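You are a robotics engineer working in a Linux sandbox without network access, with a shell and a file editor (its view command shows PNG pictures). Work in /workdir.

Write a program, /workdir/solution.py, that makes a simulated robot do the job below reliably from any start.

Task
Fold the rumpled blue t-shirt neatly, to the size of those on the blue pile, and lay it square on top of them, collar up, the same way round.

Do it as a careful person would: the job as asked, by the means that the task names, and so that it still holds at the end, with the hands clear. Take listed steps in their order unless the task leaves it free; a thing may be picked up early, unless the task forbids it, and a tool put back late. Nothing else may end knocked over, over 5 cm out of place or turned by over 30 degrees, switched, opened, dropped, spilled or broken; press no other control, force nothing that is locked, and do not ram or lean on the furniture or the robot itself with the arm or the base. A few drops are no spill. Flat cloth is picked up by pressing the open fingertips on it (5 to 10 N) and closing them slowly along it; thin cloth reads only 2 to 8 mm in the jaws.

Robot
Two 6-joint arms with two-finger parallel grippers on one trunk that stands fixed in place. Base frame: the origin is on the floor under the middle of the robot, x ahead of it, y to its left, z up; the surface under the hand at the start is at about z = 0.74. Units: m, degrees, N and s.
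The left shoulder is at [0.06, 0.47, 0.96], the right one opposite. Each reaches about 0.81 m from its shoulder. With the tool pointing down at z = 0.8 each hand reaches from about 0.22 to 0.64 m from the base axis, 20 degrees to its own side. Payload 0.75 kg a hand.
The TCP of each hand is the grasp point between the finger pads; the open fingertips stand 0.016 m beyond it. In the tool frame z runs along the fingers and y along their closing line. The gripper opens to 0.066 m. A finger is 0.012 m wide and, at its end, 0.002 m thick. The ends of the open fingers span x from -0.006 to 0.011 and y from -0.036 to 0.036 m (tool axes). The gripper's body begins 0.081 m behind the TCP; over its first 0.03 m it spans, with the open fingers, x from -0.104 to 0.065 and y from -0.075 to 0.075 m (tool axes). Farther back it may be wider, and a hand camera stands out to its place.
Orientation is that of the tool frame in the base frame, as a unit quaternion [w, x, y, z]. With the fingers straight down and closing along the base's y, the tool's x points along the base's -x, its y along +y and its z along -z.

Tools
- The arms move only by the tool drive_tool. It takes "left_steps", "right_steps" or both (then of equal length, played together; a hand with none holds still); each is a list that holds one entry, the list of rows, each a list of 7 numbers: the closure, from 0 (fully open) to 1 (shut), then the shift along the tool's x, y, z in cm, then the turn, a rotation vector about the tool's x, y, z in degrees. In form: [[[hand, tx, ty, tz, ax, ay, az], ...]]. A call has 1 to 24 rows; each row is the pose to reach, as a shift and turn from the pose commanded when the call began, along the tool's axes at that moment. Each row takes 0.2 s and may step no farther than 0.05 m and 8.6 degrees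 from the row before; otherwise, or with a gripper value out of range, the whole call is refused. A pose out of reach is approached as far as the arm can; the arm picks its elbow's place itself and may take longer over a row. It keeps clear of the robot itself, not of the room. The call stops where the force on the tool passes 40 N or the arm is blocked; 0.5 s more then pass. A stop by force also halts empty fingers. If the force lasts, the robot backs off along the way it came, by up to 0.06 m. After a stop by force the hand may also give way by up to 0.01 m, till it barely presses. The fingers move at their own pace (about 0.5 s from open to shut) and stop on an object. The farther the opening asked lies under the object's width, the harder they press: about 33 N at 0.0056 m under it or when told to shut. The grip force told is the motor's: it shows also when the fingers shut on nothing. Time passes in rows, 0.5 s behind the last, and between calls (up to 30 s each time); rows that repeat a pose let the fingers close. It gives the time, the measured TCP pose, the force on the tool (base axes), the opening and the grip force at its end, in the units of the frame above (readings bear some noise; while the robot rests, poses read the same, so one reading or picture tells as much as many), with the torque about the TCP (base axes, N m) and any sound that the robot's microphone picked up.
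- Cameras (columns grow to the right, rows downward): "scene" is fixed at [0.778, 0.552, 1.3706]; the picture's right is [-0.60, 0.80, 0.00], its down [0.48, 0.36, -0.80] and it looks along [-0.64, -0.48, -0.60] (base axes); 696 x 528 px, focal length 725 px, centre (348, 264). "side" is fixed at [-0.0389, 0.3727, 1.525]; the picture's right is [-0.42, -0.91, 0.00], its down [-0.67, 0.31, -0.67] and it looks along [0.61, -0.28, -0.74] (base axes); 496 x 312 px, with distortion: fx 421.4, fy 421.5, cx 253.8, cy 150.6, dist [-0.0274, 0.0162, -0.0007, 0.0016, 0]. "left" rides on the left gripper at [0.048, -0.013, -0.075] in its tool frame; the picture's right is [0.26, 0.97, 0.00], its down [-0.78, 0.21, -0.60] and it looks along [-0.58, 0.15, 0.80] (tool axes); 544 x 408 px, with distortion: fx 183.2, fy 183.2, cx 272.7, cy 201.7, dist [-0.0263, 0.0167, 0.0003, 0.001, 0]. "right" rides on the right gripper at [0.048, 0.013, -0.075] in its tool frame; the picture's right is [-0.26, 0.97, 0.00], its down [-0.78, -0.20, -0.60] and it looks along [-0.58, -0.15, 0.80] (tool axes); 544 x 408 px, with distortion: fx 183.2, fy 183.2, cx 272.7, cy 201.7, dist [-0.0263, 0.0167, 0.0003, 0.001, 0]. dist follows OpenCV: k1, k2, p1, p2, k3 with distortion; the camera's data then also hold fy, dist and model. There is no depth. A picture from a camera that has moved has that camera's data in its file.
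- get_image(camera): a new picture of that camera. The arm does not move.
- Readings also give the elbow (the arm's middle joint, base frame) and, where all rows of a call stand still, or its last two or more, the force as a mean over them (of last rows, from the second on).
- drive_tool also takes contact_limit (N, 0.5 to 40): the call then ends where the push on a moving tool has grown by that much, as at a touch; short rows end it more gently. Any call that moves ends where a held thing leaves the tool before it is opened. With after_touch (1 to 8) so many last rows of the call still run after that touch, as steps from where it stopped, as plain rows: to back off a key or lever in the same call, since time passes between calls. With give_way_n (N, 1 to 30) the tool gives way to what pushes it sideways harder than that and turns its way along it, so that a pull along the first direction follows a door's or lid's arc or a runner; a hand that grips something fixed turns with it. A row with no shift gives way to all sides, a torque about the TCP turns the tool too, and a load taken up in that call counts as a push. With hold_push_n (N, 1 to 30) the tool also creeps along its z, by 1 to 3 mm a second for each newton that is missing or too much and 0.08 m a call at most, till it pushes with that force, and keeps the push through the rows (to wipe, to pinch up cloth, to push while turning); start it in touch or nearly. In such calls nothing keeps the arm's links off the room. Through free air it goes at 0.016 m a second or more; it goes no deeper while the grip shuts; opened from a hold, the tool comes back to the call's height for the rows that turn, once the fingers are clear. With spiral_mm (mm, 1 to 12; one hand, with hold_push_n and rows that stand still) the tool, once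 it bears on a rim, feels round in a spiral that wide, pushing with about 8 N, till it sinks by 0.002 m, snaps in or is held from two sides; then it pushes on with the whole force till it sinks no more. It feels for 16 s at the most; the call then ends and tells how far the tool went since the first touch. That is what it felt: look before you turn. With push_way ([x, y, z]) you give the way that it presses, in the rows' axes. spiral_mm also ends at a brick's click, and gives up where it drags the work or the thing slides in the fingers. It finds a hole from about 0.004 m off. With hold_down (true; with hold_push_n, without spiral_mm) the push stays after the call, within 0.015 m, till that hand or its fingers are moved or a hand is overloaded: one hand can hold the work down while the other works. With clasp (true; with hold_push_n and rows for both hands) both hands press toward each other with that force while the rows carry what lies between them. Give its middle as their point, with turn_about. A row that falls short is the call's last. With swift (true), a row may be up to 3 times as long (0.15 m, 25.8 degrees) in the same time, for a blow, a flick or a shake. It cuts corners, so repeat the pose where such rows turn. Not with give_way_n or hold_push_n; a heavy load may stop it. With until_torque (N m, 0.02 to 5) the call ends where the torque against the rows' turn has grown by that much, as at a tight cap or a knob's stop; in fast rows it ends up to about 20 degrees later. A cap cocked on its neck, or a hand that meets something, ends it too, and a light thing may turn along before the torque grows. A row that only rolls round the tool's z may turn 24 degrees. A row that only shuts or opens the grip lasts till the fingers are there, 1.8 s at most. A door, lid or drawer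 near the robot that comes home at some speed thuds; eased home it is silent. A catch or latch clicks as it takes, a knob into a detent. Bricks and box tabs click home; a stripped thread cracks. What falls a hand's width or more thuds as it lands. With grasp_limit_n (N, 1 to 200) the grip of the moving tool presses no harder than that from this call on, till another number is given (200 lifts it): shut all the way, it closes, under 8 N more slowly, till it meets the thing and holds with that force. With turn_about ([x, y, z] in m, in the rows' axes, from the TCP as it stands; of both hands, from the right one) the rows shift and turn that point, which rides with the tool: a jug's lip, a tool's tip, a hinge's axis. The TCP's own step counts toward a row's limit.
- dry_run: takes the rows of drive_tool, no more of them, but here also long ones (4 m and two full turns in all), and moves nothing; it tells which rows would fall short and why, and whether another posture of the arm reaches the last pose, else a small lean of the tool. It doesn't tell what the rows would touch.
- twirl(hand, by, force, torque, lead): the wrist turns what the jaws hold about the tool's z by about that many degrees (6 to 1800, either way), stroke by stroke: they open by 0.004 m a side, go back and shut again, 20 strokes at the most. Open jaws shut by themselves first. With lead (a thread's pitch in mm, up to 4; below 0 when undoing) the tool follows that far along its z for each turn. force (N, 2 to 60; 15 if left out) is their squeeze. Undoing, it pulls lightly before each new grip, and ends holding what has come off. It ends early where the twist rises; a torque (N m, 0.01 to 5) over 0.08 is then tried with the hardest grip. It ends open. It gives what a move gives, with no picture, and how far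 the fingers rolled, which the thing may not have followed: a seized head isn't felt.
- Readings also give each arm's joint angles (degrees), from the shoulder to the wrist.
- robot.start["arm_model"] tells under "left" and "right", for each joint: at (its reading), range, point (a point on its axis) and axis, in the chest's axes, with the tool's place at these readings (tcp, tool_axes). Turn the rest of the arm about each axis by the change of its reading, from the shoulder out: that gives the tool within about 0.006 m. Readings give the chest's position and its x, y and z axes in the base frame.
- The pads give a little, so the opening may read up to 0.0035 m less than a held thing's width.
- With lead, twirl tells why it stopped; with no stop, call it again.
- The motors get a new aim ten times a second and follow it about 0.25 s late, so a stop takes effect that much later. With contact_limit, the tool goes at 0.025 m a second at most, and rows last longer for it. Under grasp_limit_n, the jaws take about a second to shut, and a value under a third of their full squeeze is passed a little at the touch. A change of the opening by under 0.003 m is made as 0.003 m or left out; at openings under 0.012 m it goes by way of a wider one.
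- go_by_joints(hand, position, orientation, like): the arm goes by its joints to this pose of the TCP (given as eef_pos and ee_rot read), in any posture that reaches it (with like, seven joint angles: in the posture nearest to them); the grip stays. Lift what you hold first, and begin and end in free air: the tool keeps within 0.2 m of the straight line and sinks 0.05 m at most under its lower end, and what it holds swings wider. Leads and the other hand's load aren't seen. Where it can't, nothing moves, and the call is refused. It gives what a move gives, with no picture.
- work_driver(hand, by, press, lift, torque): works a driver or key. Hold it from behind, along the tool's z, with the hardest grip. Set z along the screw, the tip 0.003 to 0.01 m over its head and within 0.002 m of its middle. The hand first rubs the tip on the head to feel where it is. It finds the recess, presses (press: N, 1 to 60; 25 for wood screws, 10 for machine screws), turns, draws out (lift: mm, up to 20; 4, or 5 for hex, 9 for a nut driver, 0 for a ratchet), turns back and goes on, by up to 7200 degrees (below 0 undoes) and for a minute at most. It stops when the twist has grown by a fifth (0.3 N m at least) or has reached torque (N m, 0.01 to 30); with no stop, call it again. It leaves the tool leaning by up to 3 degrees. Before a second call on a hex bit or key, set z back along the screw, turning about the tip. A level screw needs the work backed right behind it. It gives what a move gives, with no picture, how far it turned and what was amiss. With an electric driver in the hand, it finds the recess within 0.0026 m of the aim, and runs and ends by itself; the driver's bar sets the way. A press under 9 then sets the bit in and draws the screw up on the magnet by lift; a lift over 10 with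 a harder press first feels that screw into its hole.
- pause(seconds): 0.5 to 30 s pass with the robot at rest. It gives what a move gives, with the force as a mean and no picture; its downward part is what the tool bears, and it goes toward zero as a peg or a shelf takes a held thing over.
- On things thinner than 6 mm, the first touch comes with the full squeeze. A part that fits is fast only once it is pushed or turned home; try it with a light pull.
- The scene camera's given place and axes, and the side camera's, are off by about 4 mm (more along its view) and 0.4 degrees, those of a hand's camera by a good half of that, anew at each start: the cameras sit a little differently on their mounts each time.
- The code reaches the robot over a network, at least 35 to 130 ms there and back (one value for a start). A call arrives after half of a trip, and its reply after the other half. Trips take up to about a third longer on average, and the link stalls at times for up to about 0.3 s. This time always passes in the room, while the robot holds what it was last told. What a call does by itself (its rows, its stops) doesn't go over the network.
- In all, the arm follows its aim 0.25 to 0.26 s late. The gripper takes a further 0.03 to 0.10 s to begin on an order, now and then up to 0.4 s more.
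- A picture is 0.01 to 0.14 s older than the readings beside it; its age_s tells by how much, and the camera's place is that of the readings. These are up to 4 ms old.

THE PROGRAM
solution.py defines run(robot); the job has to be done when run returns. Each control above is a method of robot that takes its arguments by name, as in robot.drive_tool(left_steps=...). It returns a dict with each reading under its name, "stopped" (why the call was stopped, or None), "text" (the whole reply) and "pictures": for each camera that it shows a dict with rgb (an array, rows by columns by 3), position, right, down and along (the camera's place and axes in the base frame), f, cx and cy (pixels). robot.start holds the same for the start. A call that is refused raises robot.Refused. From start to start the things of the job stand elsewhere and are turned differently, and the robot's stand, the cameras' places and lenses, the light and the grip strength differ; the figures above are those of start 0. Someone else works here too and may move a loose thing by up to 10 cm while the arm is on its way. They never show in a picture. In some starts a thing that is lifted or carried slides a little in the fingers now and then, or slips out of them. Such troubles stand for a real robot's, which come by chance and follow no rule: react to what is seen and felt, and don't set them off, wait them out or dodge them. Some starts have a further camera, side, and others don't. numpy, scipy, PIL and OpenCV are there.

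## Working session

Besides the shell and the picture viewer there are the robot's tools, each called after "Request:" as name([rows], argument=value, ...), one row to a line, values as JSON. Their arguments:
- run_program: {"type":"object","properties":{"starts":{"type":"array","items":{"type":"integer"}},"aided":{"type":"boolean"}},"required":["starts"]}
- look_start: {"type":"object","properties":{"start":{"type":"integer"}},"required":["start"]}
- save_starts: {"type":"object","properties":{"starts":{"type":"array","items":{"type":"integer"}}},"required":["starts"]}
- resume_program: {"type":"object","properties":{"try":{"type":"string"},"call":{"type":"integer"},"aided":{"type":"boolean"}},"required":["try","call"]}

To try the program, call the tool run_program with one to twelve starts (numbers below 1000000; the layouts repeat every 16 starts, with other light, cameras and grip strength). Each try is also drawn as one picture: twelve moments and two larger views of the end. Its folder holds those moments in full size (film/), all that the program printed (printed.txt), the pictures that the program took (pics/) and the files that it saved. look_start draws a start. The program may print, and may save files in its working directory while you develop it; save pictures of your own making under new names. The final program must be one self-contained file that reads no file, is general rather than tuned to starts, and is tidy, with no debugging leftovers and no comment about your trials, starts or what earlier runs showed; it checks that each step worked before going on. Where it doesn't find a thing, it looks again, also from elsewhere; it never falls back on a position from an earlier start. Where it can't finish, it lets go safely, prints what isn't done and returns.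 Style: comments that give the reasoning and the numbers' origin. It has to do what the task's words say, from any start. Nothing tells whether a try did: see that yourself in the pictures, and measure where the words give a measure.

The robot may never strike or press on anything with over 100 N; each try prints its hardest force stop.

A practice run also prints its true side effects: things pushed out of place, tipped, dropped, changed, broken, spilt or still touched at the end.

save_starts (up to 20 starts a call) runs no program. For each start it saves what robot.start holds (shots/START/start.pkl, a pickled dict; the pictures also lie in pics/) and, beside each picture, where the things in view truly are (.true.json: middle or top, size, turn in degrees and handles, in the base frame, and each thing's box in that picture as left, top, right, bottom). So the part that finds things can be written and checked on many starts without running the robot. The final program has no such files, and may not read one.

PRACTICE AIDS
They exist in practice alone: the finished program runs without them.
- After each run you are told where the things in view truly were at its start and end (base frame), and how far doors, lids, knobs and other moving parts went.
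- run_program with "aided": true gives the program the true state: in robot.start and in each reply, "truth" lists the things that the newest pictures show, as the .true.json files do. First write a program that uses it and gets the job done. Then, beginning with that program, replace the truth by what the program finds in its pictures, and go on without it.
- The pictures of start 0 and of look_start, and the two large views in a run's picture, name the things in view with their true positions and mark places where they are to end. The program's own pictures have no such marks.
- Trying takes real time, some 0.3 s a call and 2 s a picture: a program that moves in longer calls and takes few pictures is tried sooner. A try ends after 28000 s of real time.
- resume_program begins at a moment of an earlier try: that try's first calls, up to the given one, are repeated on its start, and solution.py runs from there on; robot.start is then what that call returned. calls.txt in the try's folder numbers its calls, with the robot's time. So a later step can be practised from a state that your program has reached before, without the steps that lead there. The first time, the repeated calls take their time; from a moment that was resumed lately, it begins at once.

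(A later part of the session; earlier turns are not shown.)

```bash
cd /workdir; cat dev/e6.py; cat dev/e7.py
```

```text
def release(b, away):
    b.move(name='release', n=1, **{h: [(None, None, 0.6), (b.cmd[h][0] + [*away[h], 0.09], None, 0.6)] for h in away})


def survey(b, table):
    views = b.look()
    if 'MOCK' not in globals():
        calibrate(views, table)
    return views


def spread_out(b, table, pile, marks, P):
    yaw, hem, lobe, cuff = marks
    x0 = table[0, -1]
    spot = hem - 0.002 * unit(yaw) - 0.006 * unit(yaw + 90)
    b.pinch(left=(spot, yaw, 0.05), right=(lobe + P['along'] * (cuff - lobe) + P['inset'] * unit(yaw + 90), yaw - 10, 0.05))
    for _ in range(2):
        w = b.last['left_gripper_width']
        if 0.001 < w < 0.0055:
            break
        spot = spot + (0.005 if w > 0.001 else -0.005) * unit(yaw)
        release(b, {'left': [0, 0]})
        b.pinch(left=(spot, yaw, 0.05))
    pl, pr = b.pose('left')[0], b.pose('right')[0]
    yr = max(pile.side(1, 0.3)[1] + 0.115, -0.075)
    b.move(left=[(pl + [0, 0, 0.1], yaw), ([0.38, yr + 0.53, 1.05], 0), ([0.33, yr + 0.53, 1.34], 0), ([x0 - 0.03, yr + 0.57, 1.34], 0)],
           right=[(pr + [0, 0, 0.1], yaw - 10), ([0.38, yr, 1.07], 0), ([0.33, yr, 1.37], 0), ([x0 - 0.03, yr, 1.37], 0)])
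    yl = yr + 0.56
    xm = 0.06 + np.sqrt(0.785 ** 2 - (yr + 0.47) ** 2)
    neck = min(x0 + 0.29, xm - 0.178)
    hc = neck + 0.04
    xr = min(xm, neck + 0.19)
    zr = 0.917 + (neck - xr + 0.247) / 0.79
    say('neck', neck, 'xr', xr, 'zr', zr)
    b.move(left=[([x0 - 0.03, yl, 1.09], 0), ([x0 + 0.18, yl, 0.90], 0), ([hc + 0.17, yl, 0.825], 0)],
           right=[([x0 - 0.03, yr, 1.12], 0), ([x0 + 0.2, yr, 0.97], 0), ([xr, yr, zr], 0)])
    b.pic('side', 'scene')
    b.move(step=0.03, left=[([hc + 0.178, yl, 0.815], 0), ([hc + 0.135, yl - 0.005, 0.80], 0), ([hc + 0.085, yl - 0.01, 0.765], 0)],
           right=[([neck + 0.182, yr, 0.905], 0), ([neck + 0.11, yr + 0.005, 0.85], 0), ([neck + 0.025, yr + 0.01, 0.77], 0)])
    release(b, {h: [-0.02, 0] for h in SH})


def fold_near_side(b, table, S, P):
    x0 = table[0, -1]
    ur = -0.28
    while ur < -0.2 and (S.at(ur, 0.56)[0] < x0 + 0.018 or S.own[:, 0].min() > ur - 0.004):
        ur += 0.005
    grips = {'left': (-0.236, 0.012), 'right': (ur, S.top(ur) - 0.012)}
    say('spread', S.origin, S.yaw, 'far', np.polyval(S.far, [0, 0.6]), grips)
    if P['peg']:
        grips['left'] = (-0.243, 0.016)
    yaws = {'left': S.yaw + 90 * P['peg'], 'right': S.yaw}
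    b.pinch(**{h: (S.at(*g), yaws[h], 0.05) for h, g in grips.items()})
    corner = S.at(np.polyval(S.far, 0.6) - 0.02, 0.61)
    pull = float(np.clip(corner[0] - 0.06 - np.sqrt(0.668 ** 2 - (corner[1] + 0.47) ** 2), 0, 0.07))
    ways = {}
    for h, (u, v) in grips.items():
        width = 0.265 if h == 'left' else 0.278
        far = np.polyval(S.far, v)
        fold = far - width
        fold = np.clip(-far, fold - 0.008, fold + 0.008)
        end = 2 * fold - u - P['slack']
        p = pull if h == 'right' else float(np.clip(S.at(u, v)[0] - 0.285, 0, pull))
        flap = fold - u
        ways[h] = [([*S.at(a - p, v), z], yaws[h]) for a, z in
                   ((u + p, 0.765), (u + 0.005, 0.77), (fold - 0.025, 0.735 + flap), (fold + 0.4 * (end - fold), 0.745 + 0.65 * flap), (end, 0.765))]
        say('  ', h, 'fold', round(fold, 3), 'end', round(end, 3), 'pull', round(p, 3))
    b.move(step=0.03, **ways)
    release(b, {h: [0.02, 0] for h in SH})


def tuck_sleeve(b, strip):
    own = (strip.points - strip.at(0, 0)) @ np.array([strip.up, strip.left]).T
    part = own[(own[:, 0] > 0.48) & (own[:, 0] < strip.length - 0.05)]
    tip = extreme(part, unit(-65))
    say('sleeve tip', tip, strip.width / 2)
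    spot = strip.at(*(tip + [-0.01, 0.006]))
    b.pinch(right=(spot, strip.angle + 90, 0.04))
    yaw = strip.angle + 90
    b.move(step=0.03, right=[([*strip.at(tip[0] - up, tip[1] + d), z], yaw) for up, d, z in ((0.01, 0.02, 0.79), (0.015, 0.11, 0.865), (0.025, 0.18, 0.82), (0.035, 0.215, 0.785))])
    release(b, {'right': [0.02, 0]})


def fold_in_half(b, table, pile, strip, P):
    x0 = table[0, -1]
    own = (strip.points - strip.at(0, 0)) @ np.array([strip.up, strip.left]).T
    grips = {}
    top = own[own[:, 0] > strip.length - 0.065]
    for h, sign in (('right', 1), ('left', -1)):
        edge = sign * extreme(top, unit(sign * 65))[1]
        across = sign * (edge - P['in'])
        grips[h] = (top[np.abs(top[:, 1] - across) < 0.004, 0].max() - P['down'], across)
    say('strip', strip.angle, strip.width, strip.length, strip.at(0, 0), grips)
    spot = {h: strip.at(*g) for h, g in grips.items()}
    b.pinch(left=(spot['left'], -42, 0.05), right=(spot['right'], 25, 0.05))
    hang = np.mean([g[0] for g in grips.values()])
    half = np.linalg.norm(spot['left'] - spot['right']) / 2 + P['spread']
    mid = (spot['left'] + spot['right']) / 2
    yc = pile.side(1, 0.3)[1] + 0.2
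    fold = x0 + (0.03 if x0 < 0.26 else 0.01)
    upper = 0.355 - (strip.length - hang)
    hem = fold + hang - upper - 0.035
    H = hang + 0.035

    def pair(x, y, z, psi, yl=None, yr=None, less=0):
        n = (half - less) * unit(psi + 90)
        return {'left': ([x + n[0], y + n[1], z], psi - 90 if yl is None else yl), 'right': ([x - n[0], y - n[1], z], psi - 90 if yr is None else yr)}

    def run(poses, **k):
        b.move(**{h: [p[h] for p in poses] for h in SH}, **k)
    psi = strip.angle + 180
    run([pair(*mid, 0.80, psi, -40, 20), pair(mid[0] - 0.01, mid[1] + 0.02, 1.0, psi, -20, 0), pair(0.445, -0.04, ZT + H - 0.06, 85, -20, -5),
         pair(0.44, -0.04, ZT + H, 80, -20, -10)])
    run([pair(0.47, -0.02, ZT + H, 50, -45), pair(hem - 0.01, yc, ZT + H, 0)], step=0.02, turn=6)
    b.r.pause(seconds=1.0)
    b.pic('side', 'scene')
    run([pair(hem - 0.045, yc, ZT + hang - 0.03, 0), pair(fold - 0.035, yc, ZT + upper + 0.02, 0)], step=0.03)
    b.pic('side', 'scene', 'left', 'right')
    run([pair(fold - 0.035, yc, ZT + upper - 0.005, 0), pair(fold + 0.1, yc, ZT + upper - 0.08, 0, less=P['narrow']), pair(fold + upper - 0.06, yc, ZT + 0.10, 0, less=P['narrow']), pair(fold + upper, yc, ZT + 0.035, 0)], step=0.03)
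    say('half: fold', fold, 'hem', hem, 'upper', upper, 'yc', yc)
    release(b, {h: [0.02, 0] for h in SH})


def carry(b, table, pile, pack, P):
    up = P['up']
    bite = {'left': 0.01, 'right': 0.014}
    gap = {'left': 0.055, 'right': 0.066}
    spot = {h: pack.side(sign, up) - sign * bite[h] * pack.left for h, sign in (('left', 1), ('right', -1))}
    say('pack', pack.angle, pack.width, pack.length, pack.at(0, 0), spot)
    b.pinch(**{h: (spot[h], pack.angle, gap[h]) for h in SH})
    own = {h: (spot[h] - pack.centre) @ np.array([pack.up, pack.left]).T - [0, sign * 0.008] for h, sign in (('left', 1), ('right', -1))}
    goal = {h: pile.centre + [-0.005, 0.008] + own[h] @ np.array([pile.up, pile.left]) for h in SH}
    limit = lambda z: 0.06 + np.sqrt(0.793 ** 2 - (z - 0.96) ** 2 - (goal['left'][1] - 0.47) ** 2)
    top = 0.785
    for rise in np.arange(0.03, 0.26, 0.005):
        back = up - np.sqrt(up ** 2 - (rise - 0.03) ** 2)
        if goal['left'][0] - back < limit(top + rise):
            break
    say('goal', goal, 'rise', rise, 'back', back)
    poses = [lambda h: ([*spot[h], 0.80], 0), lambda h: ([*(spot[h] - 0.1 * pack.up), top + up + 0.06], 0),
             lambda h: ([*(goal[h] - (up + 0.01) * pile.up), top + up + 0.06], 0)]
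    b.move(step=0.03, **{h: [p(h) for p in poses] for h in SH})
    b.pic('side', 'scene')
    way = [(up + 0.01, up + 0.005)] + [(up * (1 - np.cos(a)) + 0.01, 0.02 + up * np.sin(a) * 0.93) for a in np.radians([75, 60, 45, 30, 15]) if 0.02 + up * np.sin(a) * 0.93 > rise] + [(back, rise)]
    b.move(step=0.03, **{h: [([*(goal[h] - d * pile.up), top + z], 0) for d, z in way] for h in SH})
    b.pic('side', 'scene')
    release(b, {'left': [-0.04, 0.05]})
    b.move(step=0.02, right=([*goal['right'], top + 0.02], None))
    release(b, {'right': [0, -0.02]})


def run(robot):
    b = Bot(robot)
    L = layout(b.truth)
    P = dict(along=0.32, inset=0.0, slack=0.045, spread=0.0, up=0.255, peg=0, tuck=0, narrow=0, down=0.008, **{'in': 0.018})
    P.update({0: dict(tuck=1), 2: dict(tuck=1, **{'in': 0.04}), 3: dict(peg=1), 4: dict(peg=1, **{'in': 0.04}),
              5: dict(tuck=1, peg=1), 6: dict(tuck=1, peg=1, **{'in': 0.04}), 7: dict(narrow=0.025), 8: {'in': 0.04, 'down': 0.015},
              9: dict(tuck=1, along=0.42), 11: dict(tuck=1, along=0.42, **{'in': 0.03}), 14: dict(tuck=1, peg=1, **{'in': 0.03}), 15: dict(tuck=1, narrow=0.025, peg=1)}.get(L, {}))
    say('layout', L, P)
    table = {}
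    if 'MOCK' in globals():
        table, looks = MOCK(L)
        see = lambda: (b.look(), looks.pop(0) if len(looks) > 1 else looks[0])[1]
    else:
        see = lambda: survey(b, table)
    views = see()
    pile = find_pile(views, table)
    say('table', table, 'pile', pile.centre, pile.angle, pile.width, pile.length)
    spread_out(b, table, pile, rumpled_marks(find_shirt(views, table, pile, 0.748)), P)
    S = Spread(find_shirt(see(), table, pile, 0.745))
    if abs(S.yaw) > 20 or (S.neck - S.origin) @ S.v < 0.6:
        return
    fold_near_side(b, table, S, P)
    strip = Oblong(find_shirt(see(), table, pile, 0.75) if 'MOCK' not in globals() else fake((0.49, 0.21), -92, 0.275, 0.66), -90)
    if P['tuck']:
        tuck_sleeve(b, strip)
    strip = Oblong(find_shirt(see(), table, pile, 0.75) if 'MOCK' not in globals() else fake((0.49, 0.21), -92, 0.275, 0.66), -90)
    fold_in_half(b, table, pile, strip, P)
    pack = Oblong(find_shirt(see(), table, pile, 0.76) if 'MOCK' not in globals() else fake((table[0, -1] + 0.21, pile.centre[1] + 0.34), 2, 0.275, 0.36), 0)
    if not (0.22 < pack.width < 0.34 and 0.28 < pack.length < 0.43):
        say('bad pack', pack.width, pack.length)
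        return
    carry(b, table, pile, pack, P)
    see()


def release(b, away):
    b.move(name='release', n=1, **{h: [(None, None, 0.6), (b.cmd[h][0] + [*away[h], 0.09], None, 0.6)] for h in away})


def survey(b, table):
    views = b.look()
    if 'MOCK' not in globals():
        calibrate(views, table)
    return views


def spread_out(b, table, pile, marks, P):
    yaw, hem, lobe, cuff = marks
    x0 = table[0, -1]
    spot = hem - 0.002 * unit(yaw) - 0.006 * unit(yaw + 90)
    b.pinch(left=(spot, yaw, 0.05), right=(lobe + P['along'] * (cuff - lobe), yaw - 10, 0.05))
    for _ in range(2):
        w = b.last['left_gripper_width']
        if 0.001 < w < 0.0055:
            break
        spot = spot + (0.005 if w > 0.001 else -0.005) * unit(yaw)
        release(b, {'left': [0, 0]})
        b.pinch(left=(spot, yaw, 0.05))
    pl, pr = b.pose('left')[0], b.pose('right')[0]
    yr = min(0.07, table[1, 1] - 0.60)
    b.move(left=[(pl + [0, 0, 0.1], yaw), ([0.38, yr + 0.53, 1.05], 0), ([0.33, yr + 0.53, 1.34], 0), ([x0 - 0.03, yr + 0.57, 1.34], 0)],
           right=[(pr + [0, 0, 0.1], yaw - 10), ([0.38, yr, 1.07], 0), ([0.33, yr, 1.37], 0), ([x0 - 0.03, yr, 1.37], 0)])
    yl = yr + 0.56
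    neck = P['edge'] - 0.135 + 0.5 * (x0 - 0.24)
    hc = neck + 0.03
    xr = neck + 0.19
    zr = 0.917 + (neck - xr + 0.247) / 0.79
    say('neck', neck, 'xr', xr, 'zr', zr)
    b.move(left=[([x0 - 0.03, yl, 1.09], 0), ([x0 + 0.18, yl, 0.90], 0), ([hc + 0.17, yl, 0.825], 0)],
           right=[([x0 - 0.03, yr, 1.12], 0), ([x0 + 0.2, yr, 1.0], 0), ([xr, yr, zr], 0)])
    b.move(step=0.03, left=[([hc + 0.178, yl, 0.815], 0), ([hc + 0.135, yl - 0.005, 0.80], 0), ([hc + 0.085 - P['hem_in'], yl - 0.01, 0.765], 0)],
           right=[([neck + 0.182, yr, 0.905], 0), ([neck + 0.11, yr + 0.005, 0.85], 0), ([neck + 0.025, yr + 0.01, 0.77], 0)])
    release(b, {h: [-0.02, 0] for h in SH})


class FarEdge:
    def __init__(self, mask):
        self.rim = rim = outline(mask)
        far = rim[rim[:, 0] > rim[:, 0].max() - 0.1]
        line = border(rim, unit(90), unit(0), far[:, 1].min() + 0.04, far[:, 1].max() - 0.03)
        self.yaw = -np.degrees(np.arctan(line[0]))
        self.out, self.along = unit(self.yaw), unit(self.yaw + 90)
        self.own = own = rim @ np.array([self.out, self.along]).T - [line[1] * np.cos(np.radians(self.yaw)), 0]
        self.origin = rim[0] - own[0] @ np.array([self.out, self.along])
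        self.right = own[np.abs(own[:, 0] + 0.016) < 0.006, 1].min()
        self.left = own[np.abs(own[:, 0] + 0.022) < 0.012, 1].max()

    def at(self, out, along):
        return self.origin + out * self.out + along * self.along

    def rim_at(self, along):
        return self.own[np.abs(self.own[:, 1] - along) < 0.008, 0].max()


def fold_in_half(b, E, P):
    inset = P['h_in']
    start = np.array([E.rim_at(E.left - 0.02) - inset, E.left - 0.008])
    end = np.array([E.rim_at(E.right + 0.03) - inset, E.right + P['h_end']])
    say('edge', E.yaw, E.at(0, E.right), E.at(0, E.left), start, end)
    b.pinch(left=(E.at(*start), E.yaw, 0.05))
    half = (start[1] - end[1]) / 2
    way = []
    for a, k in ((10, 1), (35, 1), (60, 1), (90, 1), (120, 1), (145, 1), (165, 1), (180, 1)):
        u = (1 - np.cos(np.radians(a))) / 2
        p = start + (end - start) * u + [P['h_out'] * np.sin(np.radians(a)), 0]
        tip = [*E.at(*p), 0.765 + P['h_arc'] * half * np.sin(np.radians(a))]
        way.append((tip, auto('left', tip, E.yaw, need=5)))
    b.move(step=0.03, left=way[:4])
    b.pic('scene')
    b.move(step=0.03, left=way[4:])
    release(b, {'left': -0.02 * E.along})
    return E.at(0, E.right)


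def lay_on_pile(b, table, pile, E, shoulder, P):
    s = (shoulder - E.origin) @ E.along + P['s_down']
    m = min(E.left - 0.016, s + 0.325)
    grips = {'right': (E.rim_at(s + 0.005) - P['bite'], s), 'left': (E.rim_at(m - 0.005) - P['bite'], m)}
    spot = {h: E.at(*g) for h, g in grips.items()}
    say('half', E.yaw, E.right, E.left, grips, spot)
    b.pinch(right=(spot['right'], E.yaw + 90 - P['diag'], 0.055), left=(spot['left'], E.yaw - 90 + P['diag'], 0.055))
    span = np.linalg.norm(spot['left'] - spot['right']) + P['taut']
    foot = (pile.length - span - 0.055) / 2 + 0.014
    ups = {'left': foot, 'right': foot + span}
    yaws = {'left': pile.angle + P['diag'], 'right': pile.angle + 180 - P['diag']}
    top = 0.78

    def pose(h, w, z, tilt=0):
        tip = [*pile.at(ups[h], w), top + z]
        return tip, fit(h, tip, ori(yaws[h], tilt, pile.angle + 90))
    b.move(step=0.03, **{h: [([*spot[h], 0.80], None), ([spot[h][0] - 0.08, spot[h][1], 1.0], None), ([spot[h][0] - 0.16, spot[h][1], 1.31], None)] for h in SH})
    b.pic('scene')
    b.move(step=0.03, **{h: [pose(h, -0.125, 0.53)] for h in SH})
    b.r.pause(seconds=1.0)
    b.pic('scene', 'side')
    far = 0.137 + P['over']
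    b.move(step=0.03, **{h: [pose(h, -0.12, 0.47), pose(h, far - 0.06, 0.30), pose(h, far, 0.265)] for h in SH})
    b.pic('scene', 'side')
    b.move(step=0.025, **{h: [pose(h, far - 0.01, 0.25), pose(h, 0.02, 0.21, P['tilt'] / 2), pose(h, -0.09, 0.11, P['tilt']), pose(h, -0.135, 0.03, P['tilt'])] for h in SH})
    b.pic('left', 'right')
    away = -pile.left
    b.move(name='release', n=[2, 1, 1], **{h: [(None, None, 0.55), (b.cmd[h][0] + [*(0.025 * away), 0.02], None, 0.55), (b.cmd[h][0] + [*(0.025 * away), 0.12], None, 0.55)] for h in SH})


def run(robot):
    b = Bot(robot)
    L = layout(b.truth)
    P = dict(along=0.32, edge=0.51, hem_in=0.015, h_in=0.015, h_end=-0.01, h_out=0.01, h_arc=0.85, s_down=0.014, bite=0.008, diag=0, taut=0.004, over=0.04, tilt=15, psi=-75)
    P.update({2: dict(h_arc=0.6), 3: dict(h_in=0.04), 4: dict(diag=35), 5: dict(h_out=0.04, tilt=30), 6: dict(bite=0.016, over=0.06), 7: dict(h_arc=0.95, tilt=0),
              8: dict(h_in=0.04, h_arc=0.6, diag=35), 9: dict(h_end=-0.025, over=0.02), 11: dict(bite=0.0, tilt=30), 15: dict(h_end=0.005, bite=0.016)}.get(L, {}))
    say('layout', L, P)
    table = {}
    mock = 'MOCK' in globals()
    if mock:
        table, looks = MOCK(L)
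        see = lambda: (b.look(), looks[0])[1]
    else:
        see = lambda: survey(b, table)
    views = see()
    home = pile = find_pile(views, table)
    say('table', table, 'pile', pile.centre, pile.angle, pile.width, pile.length)
    spread_out(b, table, pile, rumpled_marks(find_shirt(views, table, pile, 0.748)), P)
    ym = min(0.07, table[1, 1] - 0.60) - 0.07
    views = see()
    shoulder = fold_in_half(b, FarEdge(fake((0.38, ym + 0.305), -90, 0.27, 0.666) if mock else find_shirt(views, table, pile, 0.745)), P)
    views = see()
    mask = fake((0.38, ym + 0.145), -90, 0.27, 0.35) if mock else find_shirt(views, table, pile, 0.75)
    E = FarEdge(mask)
    limit = E.rim[:, 1].min() - 0.005
    pile = move_pile(b, table, pile, np.array([0.44, limit - 0.21]), P['psi'], limit, (0.025, 10))
    if abs(pile.angle - P['psi']) > 20:
        return
    lay_on_pile(b, table, pile, E, shoulder, P)
    pile = see_pile(b, table, (pile.centre, pile.angle), 0.15, 0.785)
    b.pic('side', 'scene')
    move_pile(b, table, pile, home.centre, home.angle, 0.15, (0.02, 8), 0.785)
```

View /workdir/start0/pics/000_scene.png

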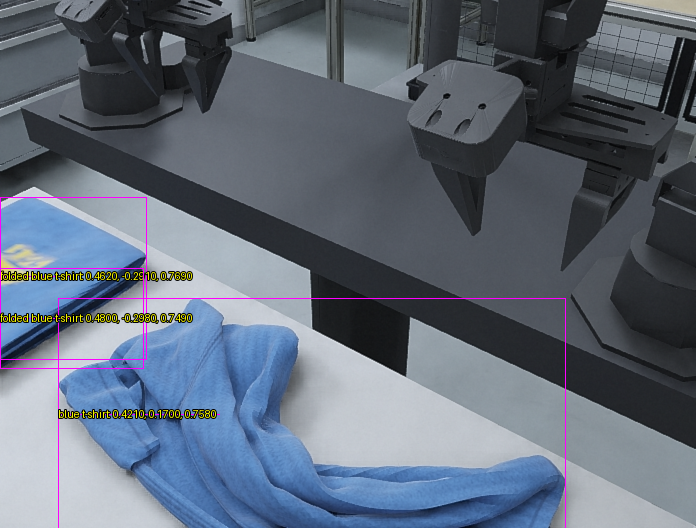

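```bash
cd /workdir; ls runs | head -100 | tr '\n' ' '; cat dev/mos.py dev/seq.py dev/fin.py; cat dev/push.py; ls start0/pics shots | head -40; cat shots/0/pics/*scene*.true.json | head -80
```

```text
002_start0 003_start2 003_start3 003_start4 003_start7 004_start0 004_start11 004_start14 004_start15 004_start2 004_start3 004_start4 004_start5 004_start6 004_start7 004_start8 004_start9 005_start0 005_start11 005_start14 005_start15 005_start2 005_start3 005_start4 005_start5 005_start6 005_start7 005_start8 005_start9 006_start0 006_start11 006_start14 006_start15 006_start2 006_start3 006_start4 006_start5 006_start6 006_start7 006_start8 006_start9 007_start0 007_start11 007_start14 007_start15 007_start2 007_start3 007_start4 007_start5 007_start6 007_start7 007_start8 007_start9 008_start0 008_start15 008_start5 008_start8 009_start0 009_start11 009_start14 009_start15 009_start2 009_start3 009_start4 009_start5 009_start6 009_start7 009_start8 009_start9 exec(open('/workdir/dev/ev.py').read().split("if __name__")[0])
# mos.py run lookindex[,..] cols scale x0 x1 y0 y1 z
run=sys.argv[1]; ks=[int(k) for k in sys.argv[2].split(',')]; cols=int(sys.argv[3]); sc=float(sys.argv[4]); x0,x1,y0,y1,z=map(float,sys.argv[5:10]); ims=[]
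ds=sorted([d for r in run.split(',') for d in glob.glob(f'/workdir/runs/{r}*')],key=lambda d:(d.split('/')[-1][:3],int(''.join(c for c in d.split('start')[-1].split('_')[0] if c.isdigit()))))
if os.environ.get('S'): ds=[d for d in ds if d.split('start')[-1] in os.environ['S'].split(',')]
GRID_X=np.arange(x0,x1,CELL/sc); GRID_Y=np.arange(y0,y1,CELL/sc); CELL=CELL/sc
for d in ds:
    L=looks(d); table={}; calibrate(views_of(L[0]),table)
    for k in ks:
        if k>=len(L): continue
        V=views_of(L[k]); calibrate(V,table); im=show(mosaic(V,z,'rgb')*1.1)
        for t in (L[k][1][2].get('truth',[]) if len(L[k])>1 else []):
            for q in t.get('own_corners',[])+([t['neck']] if 'neck' in t else []): cv2.circle(im,px(q),2,(255,0,0),-1)
        cv2.putText(im,d.split('/')[-1].replace('_start',' s')+f' L{k}',(3,16),0,0.5,(255,0,0),1); ims.append(im)
sheet(ims,cols,os.environ.get('O','/workdir/dev/v.png'))
import sys,glob,cv2,numpy as np,os
# seq.py run starts width cams from to  (call-number range)
run=sys.argv[1]; w=int(sys.argv[3]); cams=sys.argv[4].split(','); lo,hi=int(sys.argv[5]),int(sys.argv[6]); rows=[]
for s in sys.argv[2].split(','):
    d=glob.glob(f'/workdir/runs/{run}*start{s}')[0]; ims=[]
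    for f in sorted(glob.glob(d+'/pics/*.png')):
        n,c=os.path.basename(f)[:-4].split('_')[:2]
        if c in cams and lo<=int(n)<=hi:
            h=w*3//4; a=cv2.imread(f); k=min(w/a.shape[1],h/a.shape[0]); a=cv2.resize(a,None,fx=k,fy=k,interpolation=cv2.INTER_AREA if k<1 else cv2.INTER_CUBIC)
            im=np.zeros((h,w,3),np.uint8); im[:a.shape[0],:a.shape[1]]=a[:h,:w]; cv2.putText(im,f's{s} {n} {c}',(3,16),0,0.5,(0,0,255),1); ims.append(im)
    rows.append(ims)
cols=int(os.environ.get('C',max(map(len,rows))))
out=[]
for r in rows:
    while len(r)%cols or not r: r.append(np.zeros((w*3//4,w,3),np.uint8))
    out+=[np.hstack(r[i:i+cols]) for i in range(0,len(r),cols)]
cv2.imwrite(os.environ.get('O','/workdir/dev/v.png'),np.vstack(out))
import sys,glob,cv2,numpy as np,os
sys.path.insert(0,'/workdir/dev')
from geo import *
# fin.py run cols res z cam index [cam index ...]: top-down of the index-th picture (python index) of that camera for each start
run=sys.argv[1]; cols=int(sys.argv[2]); res=float(sys.argv[3]); z=float(sys.argv[4]); ims=[]
xr=tuple(map(float,os.environ.get('XR','0.2,0.82').split(','))); yr=tuple(map(float,os.environ.get('YR','-0.25,0.62').split(',')))
ds=sorted([d for r in run.split(',') for d in glob.glob(f'/workdir/runs/{r}*')],key=lambda d:(d.split('/')[-1][:3],int(''.join(c for c in d.split('start')[-1].split('_')[0] if c.isdigit()))))
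if os.environ.get('S'): ds=[d for d in ds if d.split('start')[-1] in os.environ['S'].split(',')]
for d in ds:
  for cam,i in zip(sys.argv[5::2],sys.argv[6::2]):
    fs=sorted(glob.glob(f'{d}/pics/*_{cam}.png'))
    try: f=fs[int(i)]
    except IndexError: continue
    if res>0: im=top(load(f),z,res,xr,yr)[:,:,::-1].copy()
    else:
        w=int(-res); h=w*3//4; a=cv2.imread(f); s=min(w/a.shape[1],h/a.shape[0]); a=cv2.resize(a,None,fx=s,fy=s,interpolation=cv2.INTER_AREA if s<1 else cv2.INTER_CUBIC); im=np.zeros((h,w,3),np.uint8); im[:a.shape[0],:a.shape[1]]=a[:h,:w]
    cv2.putText(im,d.split('/')[-1].replace('_start',' s')+' '+os.path.basename(f)[:-4],(3,30),0,0.5,(0,0,255),1); ims.append(im)
while len(ims)%cols: ims.append(np.zeros_like(ims[0]))
cv2.imwrite(os.environ.get('O','/workdir/dev/v.png'),np.vstack([np.hstack(ims[i:i+cols]) for i in range(0,len(ims),cols)]))


HALF = np.array([0.183, 0.143])
GYRATION = 0.121


def spin(vectors, degrees):
    c, s = np.cos(np.radians(degrees)), np.sin(np.radians(degrees))
    return np.stack([c * vectors[..., 0] - s * vectors[..., 1], s * vectors[..., 0] + c * vectors[..., 1]], -1)


def slide(centre, angle, spot, normal, length):
    """Pose of the pile after a push at `spot` along `normal` (its own axes) has moved its middle by `length`."""
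    turned = np.degrees(length * (spot[..., 0] * normal[..., 1] - spot[..., 1] * normal[..., 0]) / GYRATION ** 2)
    chord = length * np.sinc(turned / 360)
    return centre + spin(normal, angle + turned / 2) * chord[..., None], angle + turned


def plan_pushes(centre, angle, goal, goal_angle, table, left_limit):
    faces = [((s, -side * HALF[1]), (0, side)) for side in (1, -1) for s in np.linspace(-0.13, 0.10, 9)]
    faces += [((-end * HALF[0], s), (end, 0)) for end in (1, -1) for s in np.linspace(-0.09, 0.09, 7)]
    lengths = np.r_[0, np.arange(0.01, 0.15, 0.01)]
    spot, normal = (np.repeat(np.array(part, float), len(lengths), 0) for part in zip(*faces))
    length = np.tile(lengths, len(faces))
    corners = np.array([[0.15, 0.137], [0.15, -0.137], [-0.177, 0.137], [-0.177, -0.137]])
    centres, angles, costs, plans = np.array([centre]), np.array([angle]), np.zeros(1), np.zeros((1, 0), int)
    for _ in range(3):
        total = costs[:, None] + 0.05 * length + 0.007 * (length > 0)
        for share in (0, 0.5, 1):
            c, a = slide(centres[:, None], angles[:, None], spot, normal, share * length)
            tip = c + spin(spot - 0.02 * normal, a)
            over = [np.linalg.norm(tip - SH['right'][:2], axis=-1) - 0.655, 0.285 - tip[..., 0], tip[..., 1] + 0.03 - left_limit]
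            if share:
                rim = c[..., None, :] + spin(corners, a[..., None])
                over += [rim[..., 1].max(-1) - left_limit, 0.225 - rim[..., 0].min(-1), table[1, -1] - 0.05 - rim[..., 1].min(-1)]
            total = total + np.maximum(over, 0).sum(0) * (length > 0)
        miss = np.hypot(np.linalg.norm(c - goal, axis=-1), 0.12 * np.radians(a - goal_angle))
        rank = np.where((length > 0) | (np.arange(len(length)) == 0), total + miss, 9)
        i, j = np.unravel_index(np.argsort(rank, axis=None)[:400], rank.shape)
        centres, angles, costs, plans = c[i, j], a[i, j], total[i, j], np.c_[plans[i], j]
    return [(spot[i], normal[i], length[i]) for i in plans[0] if length[i]]


def push(b, centre, angle, spot, normal, length):
    way = heading(normal)
    flip = 180 * round((azim('right', centre + spin(spot, angle)) - angle - way - 0.5 * (slide(centre, angle, spot, normal, length)[1] - angle)) / 180)

    def pose(share, back, z):
        c, a = slide(centre, angle, spot, normal, share * length)
        tip = [*(c + spin(spot - back * normal, a)), z]
        lean = 15 * np.clip((tip[0] - 0.28) / 0.06, 0, 1) if unit(a + way)[0] > 0.3 else 15
        return tip, fit('right', tip, ori(a + way + flip, lean, a + way), 4), 0
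    b.move(name='push over', step=[0.045, 0.045, 0.02], right=[([*b.cmd['right'][0][:2], max(0.9, b.cmd['right'][0][2])], None, 0), pose(0, 0.035, 0.88), pose(0, 0.035, 0.765)])
    off = b.pose('right')[0][2] - 0.765
    z = 0.75 - np.clip(off, -0.01, 0.015)
    b.move(name='push', step=0.015, turn=5, right=[pose(0, 0.035, z)] + [pose(share, 0.008, z) for share in np.linspace(0, 1, 7)])
    b.move(name='push off', step=0.03, right=[pose(1, 0.035, 0.76), pose(1, 0.04, 0.88)])
    return slide(centre, angle, spot, normal, length)


def see_pile(b, table, guess, left_limit, z=0.768):
    views = b.look(hands=('right',))
    if 'MOCK' in globals():
        return Oblong(fake(guess[0], guess[1], 0.275, 0.354), guess[1])
    calibrate(views, table)
    mask = (mosaic(views, z) * on_table(table, 0.04) > 0.5) & (grid()[1] < left_limit)
    printed = mosaic(views, z, 'yellow') > 0.5
    return Oblong(max(patches(mask), key=lambda p: (p & printed).sum()), guess[1])


def move_pile(b, table, pile, goal, goal_angle, left_limit, tolerance, z=0.768):
    for _ in range(5):
        miss = np.linalg.norm(pile.centre - goal), abs(pile.angle - goal_angle)
        say('pile at', pile.centre, round(pile.angle, 1), 'size', round(pile.width, 3), round(pile.length, 3), 'goal', goal, goal_angle)
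        pushes = plan_pushes(pile.centre, pile.angle, goal, goal_angle, table, left_limit)
        if (miss[0] < tolerance[0] and miss[1] < tolerance[1]) or not pushes:
            break
        guess = push(b, pile.centre, pile.angle, *pushes[0])
        say('pushed', pushes, 'expect', guess)
        pile = see_pile(b, table, guess, left_limit + 0.02, z)
    return pile
shots:
0
1
10
11
12
13
14
15
2
3
4
5
6
7
8
9

start0/pics:
000_left.json
000_left.png
000_right.json
000_right.png
000_scene.json
000_scene.png
000_side.json
000_side.png
{"time_s": 0.0, "things": [{"name": "blue t-shirt", "centre": [0.421, 0.17, 0.758], "corners": [[0.5, 0.479, 0.742], [0.275, 0.451, 0.751], [0.306, -0.042, 0.767], [0.504, -0.07, 0.756]], "top_z": 0.802, "own_corners": [[0.475, 0.498, 0.742], [0.5, 0.479, 0.742], [0.412, -0.069, 0.741], [0.47, -0.061, 0.761]], "lies_open": 0.31, "neck": [0.34, 0.13, 0.741], "box": [58, 298, 565, 528]}, {"name": "folded blue t-shirt", "centre": [0.462, -0.291, 0.769], "size": [0.286, 0.372, 0.02], "yaw": -89.0, "tilt": 0, "foot_top_z": [0.76, 0.779], "box": [0, 197, 146, 359]}, {"name": "folded blue t-shirt", "centre": [0.48, -0.298, 0.749], "size": [0.286, 0.372, 0.02], "yaw": -91.0, "tilt": 0, "foot_top_z": [0.736, 0.762], "box": [0, 268, 143, 368]}]}
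```

```bash
cd /workdir; S=0,3,5 python dev/mos.py 007 0,1,2,3,4 5 0.8 0.15 0.8 -0.55 0.65 0.75; ls runs/007_start0 runs/007_start0/film; ls runs/007_start0/pics | grep png | tr '\n' ' '
```

```text
runs/007_start0:
calls.txt
dbg.txt
film
film.png
log.pkl
pics
printed.txt
solution.py

runs/007_start0/film:
00_0s.png
01_15s.png
02_21s.png
03_44s.png
04_54s.png
05_75s.png
06_88s.png
07_102s.png
08_114s.png
09_132s.png
10_137s.png
11_148s.png
000_left.png 000_right.png 000_scene.png 000_side.png 002_left.png 003_right.png 005_left.png 006_right.png 007_side.png 008_scene.png 011_left.png 012_right.png 018_side.png 020_scene.png 025_left.png 026_right.png 028_left.png 029_right.png 030_side.png 031_scene.png 034_left.png 035_right.png 042_left.png 043_right.png 045_left.png 046_right.png 047_side.png 048_scene.png 051_right.png 058_left.png 059_right.png 061_left.png 062_right.png 063_side.png 064_scene.png 069_left.png 070_right.png 077_side.png 078_scene.png 080_side.png 081_scene.png 082_left.png 083_right.png 088_left.png 089_right.png 091_left.png 092_right.png 093_side.png 095_scene.png 098_left.png 099_right.png 105_side.png 106_scene.png 108_side.png 109_scene.png 115_left.png 116_right.png 118_left.png 119_right.png 120_side.png 121_scene.png 
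```

View /workdir/dev/v.png

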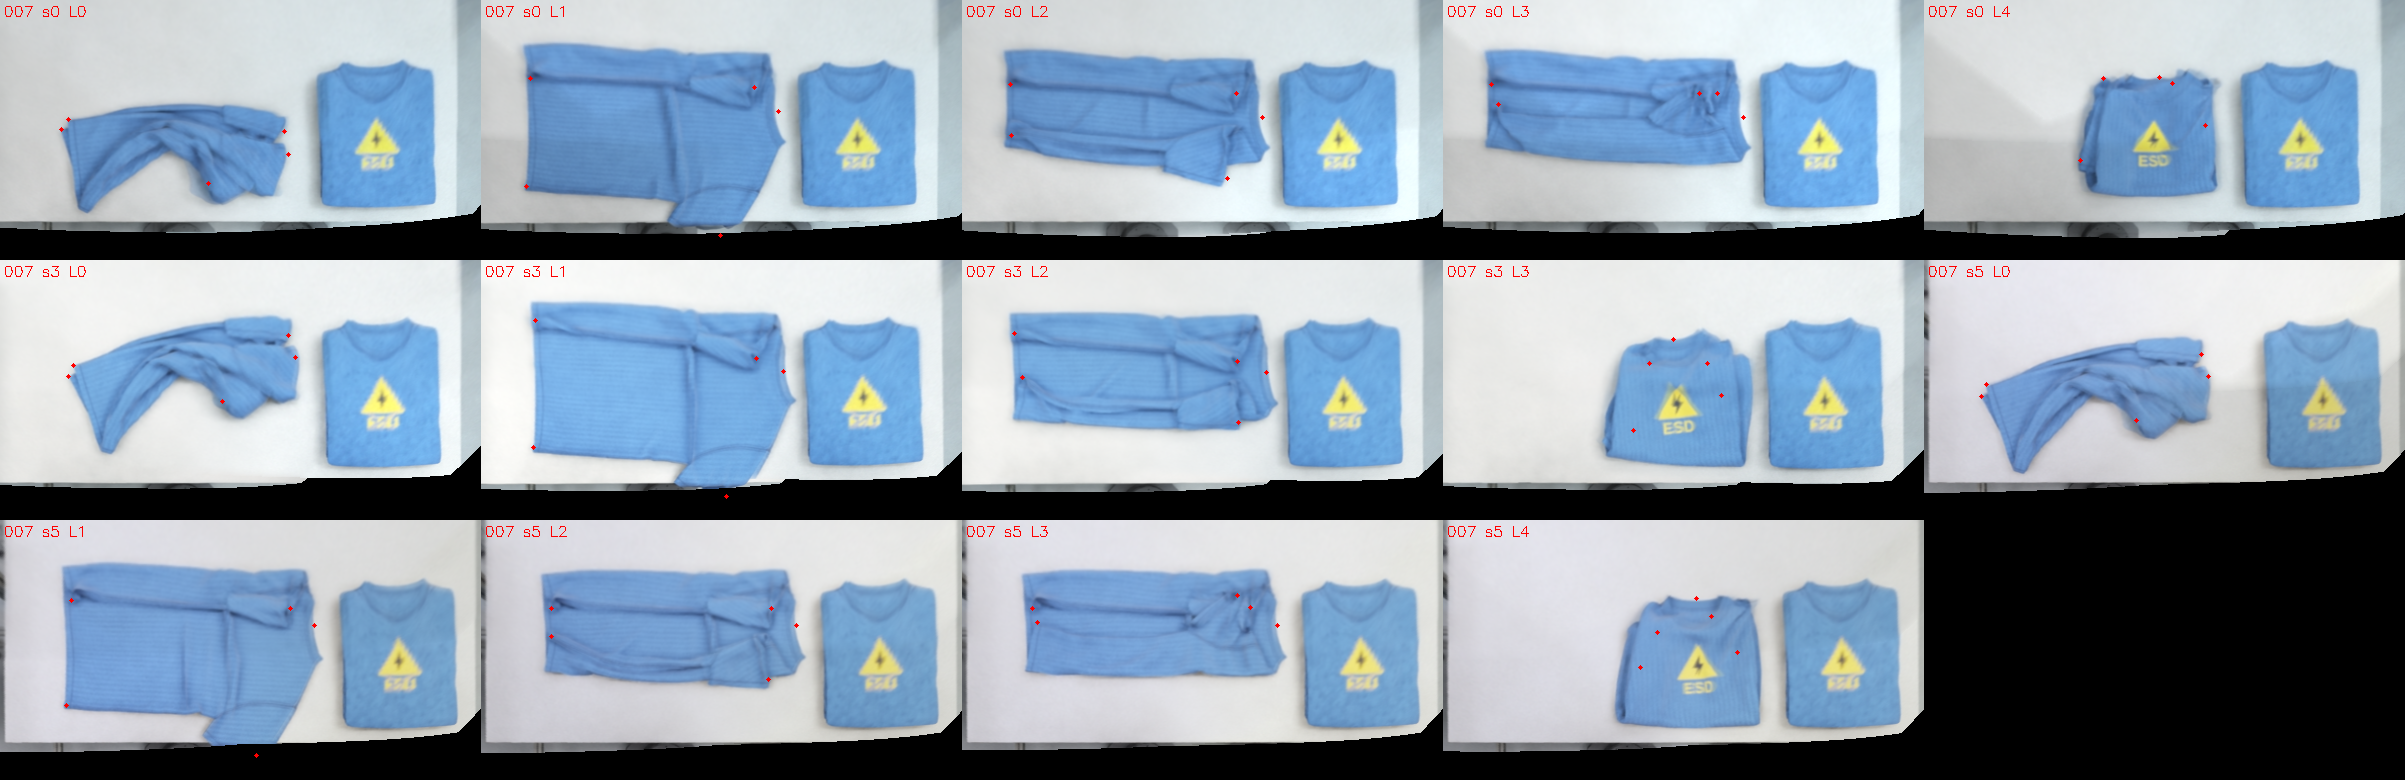

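```bash
cd /workdir; for s in 0 3 5 7 8 9 2; do echo == $s; grep -A12 -E "^pack" runs/007_start$s/dbg.txt | grep -E "pack|pinch|shut" ; grep -A16 -E "^pack" runs/007_start$s/dbg.txt | tail -3; done; C=6 python dev/seq.py 007 0,5 400 scene,side,left,right 69 109
```

```text
== 0
pack -4.093563114771399 0.3256300894032176 0.3126775969732919 [0.30986963 0.09665717] {'left': array([0.57418285, 0.21767506]), 'right': array([ 0.55453484, -0.05686129])}
   pinch {'left': ([0.574, 0.218, 0.74], 0), 'right': ([0.555, -0.057, 0.74], 26)}
[86 shut t=125.3 real=1556] 
    l [ 0.334 -0.038  1.102] off [-5.  5.  2.] F[-4.  6. -2.] w0.002 
    r [ 0.34  -0.306  1.094] off [ 3.  0. -6.] F[7. 5. 4.] w0.0056 
[88 move t=132.1 real=1637] 
== 3
== 5
== 7
pack -2.6516140053746136 0.29023175027931725 0.30341629523552993 [0.31407307 0.09036621] {'left': array([0.57467828, 0.20549474]), 'right': array([ 0.56294556, -0.04784354])}
   pinch {'left': ([0.575, 0.205, 0.74], 0), 'right': ([0.563, -0.048, 0.74], 33)}
[89 shut t=142.8 real=1810] 
    l [ 0.339 -0.05   1.096] off [-5.  7. -4.] F[-7. 13. -6.] w0.0052 
    r [ 0.347 -0.298  1.092] off [ 2.  1. -8.] F[8. 4. 4.] w0.0038 
[91 move t=149.5 real=1889] 
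== 8
pack -3.28873308575684 0.29322896564338047 0.3020575596399936 [3.29355749e-01 7.21137939e-05] {'left': array([0.5896811 , 0.08542721]), 'right': array([ 0.57852629, -0.1086967 ])}
   pinch {'left': ([0.59, 0.085, 0.74], 24), 'right': ([0.579, -0.109, 0.74], 17)}
[84 shut t=118.1 real=1646] 
    l [ 0.344 -0.146  1.098] off [-4.  5. -2.] F[-7. 13. -5.] w0.0023 
    r [ 0.348 -0.332  1.091] off [ 1.  2. -9.] F[9. 6. 4.] w0.0059 
[86 move t=125.0 real=1710] 
== 9
== 2
pack -5.657248529739273 0.30471473899522816 0.33033210897203624 [0.29350133 0.05501959] {'left': array([0.5608301 , 0.16687823]), 'right': array([ 0.53408331, -0.10312845])}
   pinch {'left': ([0.561, 0.167, 0.74], 0), 'right': ([0.534, -0.103, 0.74], 5)}
[95 shut t=146.9 real=1828] 
    l [ 0.318 -0.08   1.097] off [-3.  6. -3.] F[-7. 13. -6.] w0.0029 
    r [ 0.318 -0.345  1.097] off [-2.  0. -3.] F[8. 3. 3.] w0.0022 
[97 move t=153.6 real=1896] 
```

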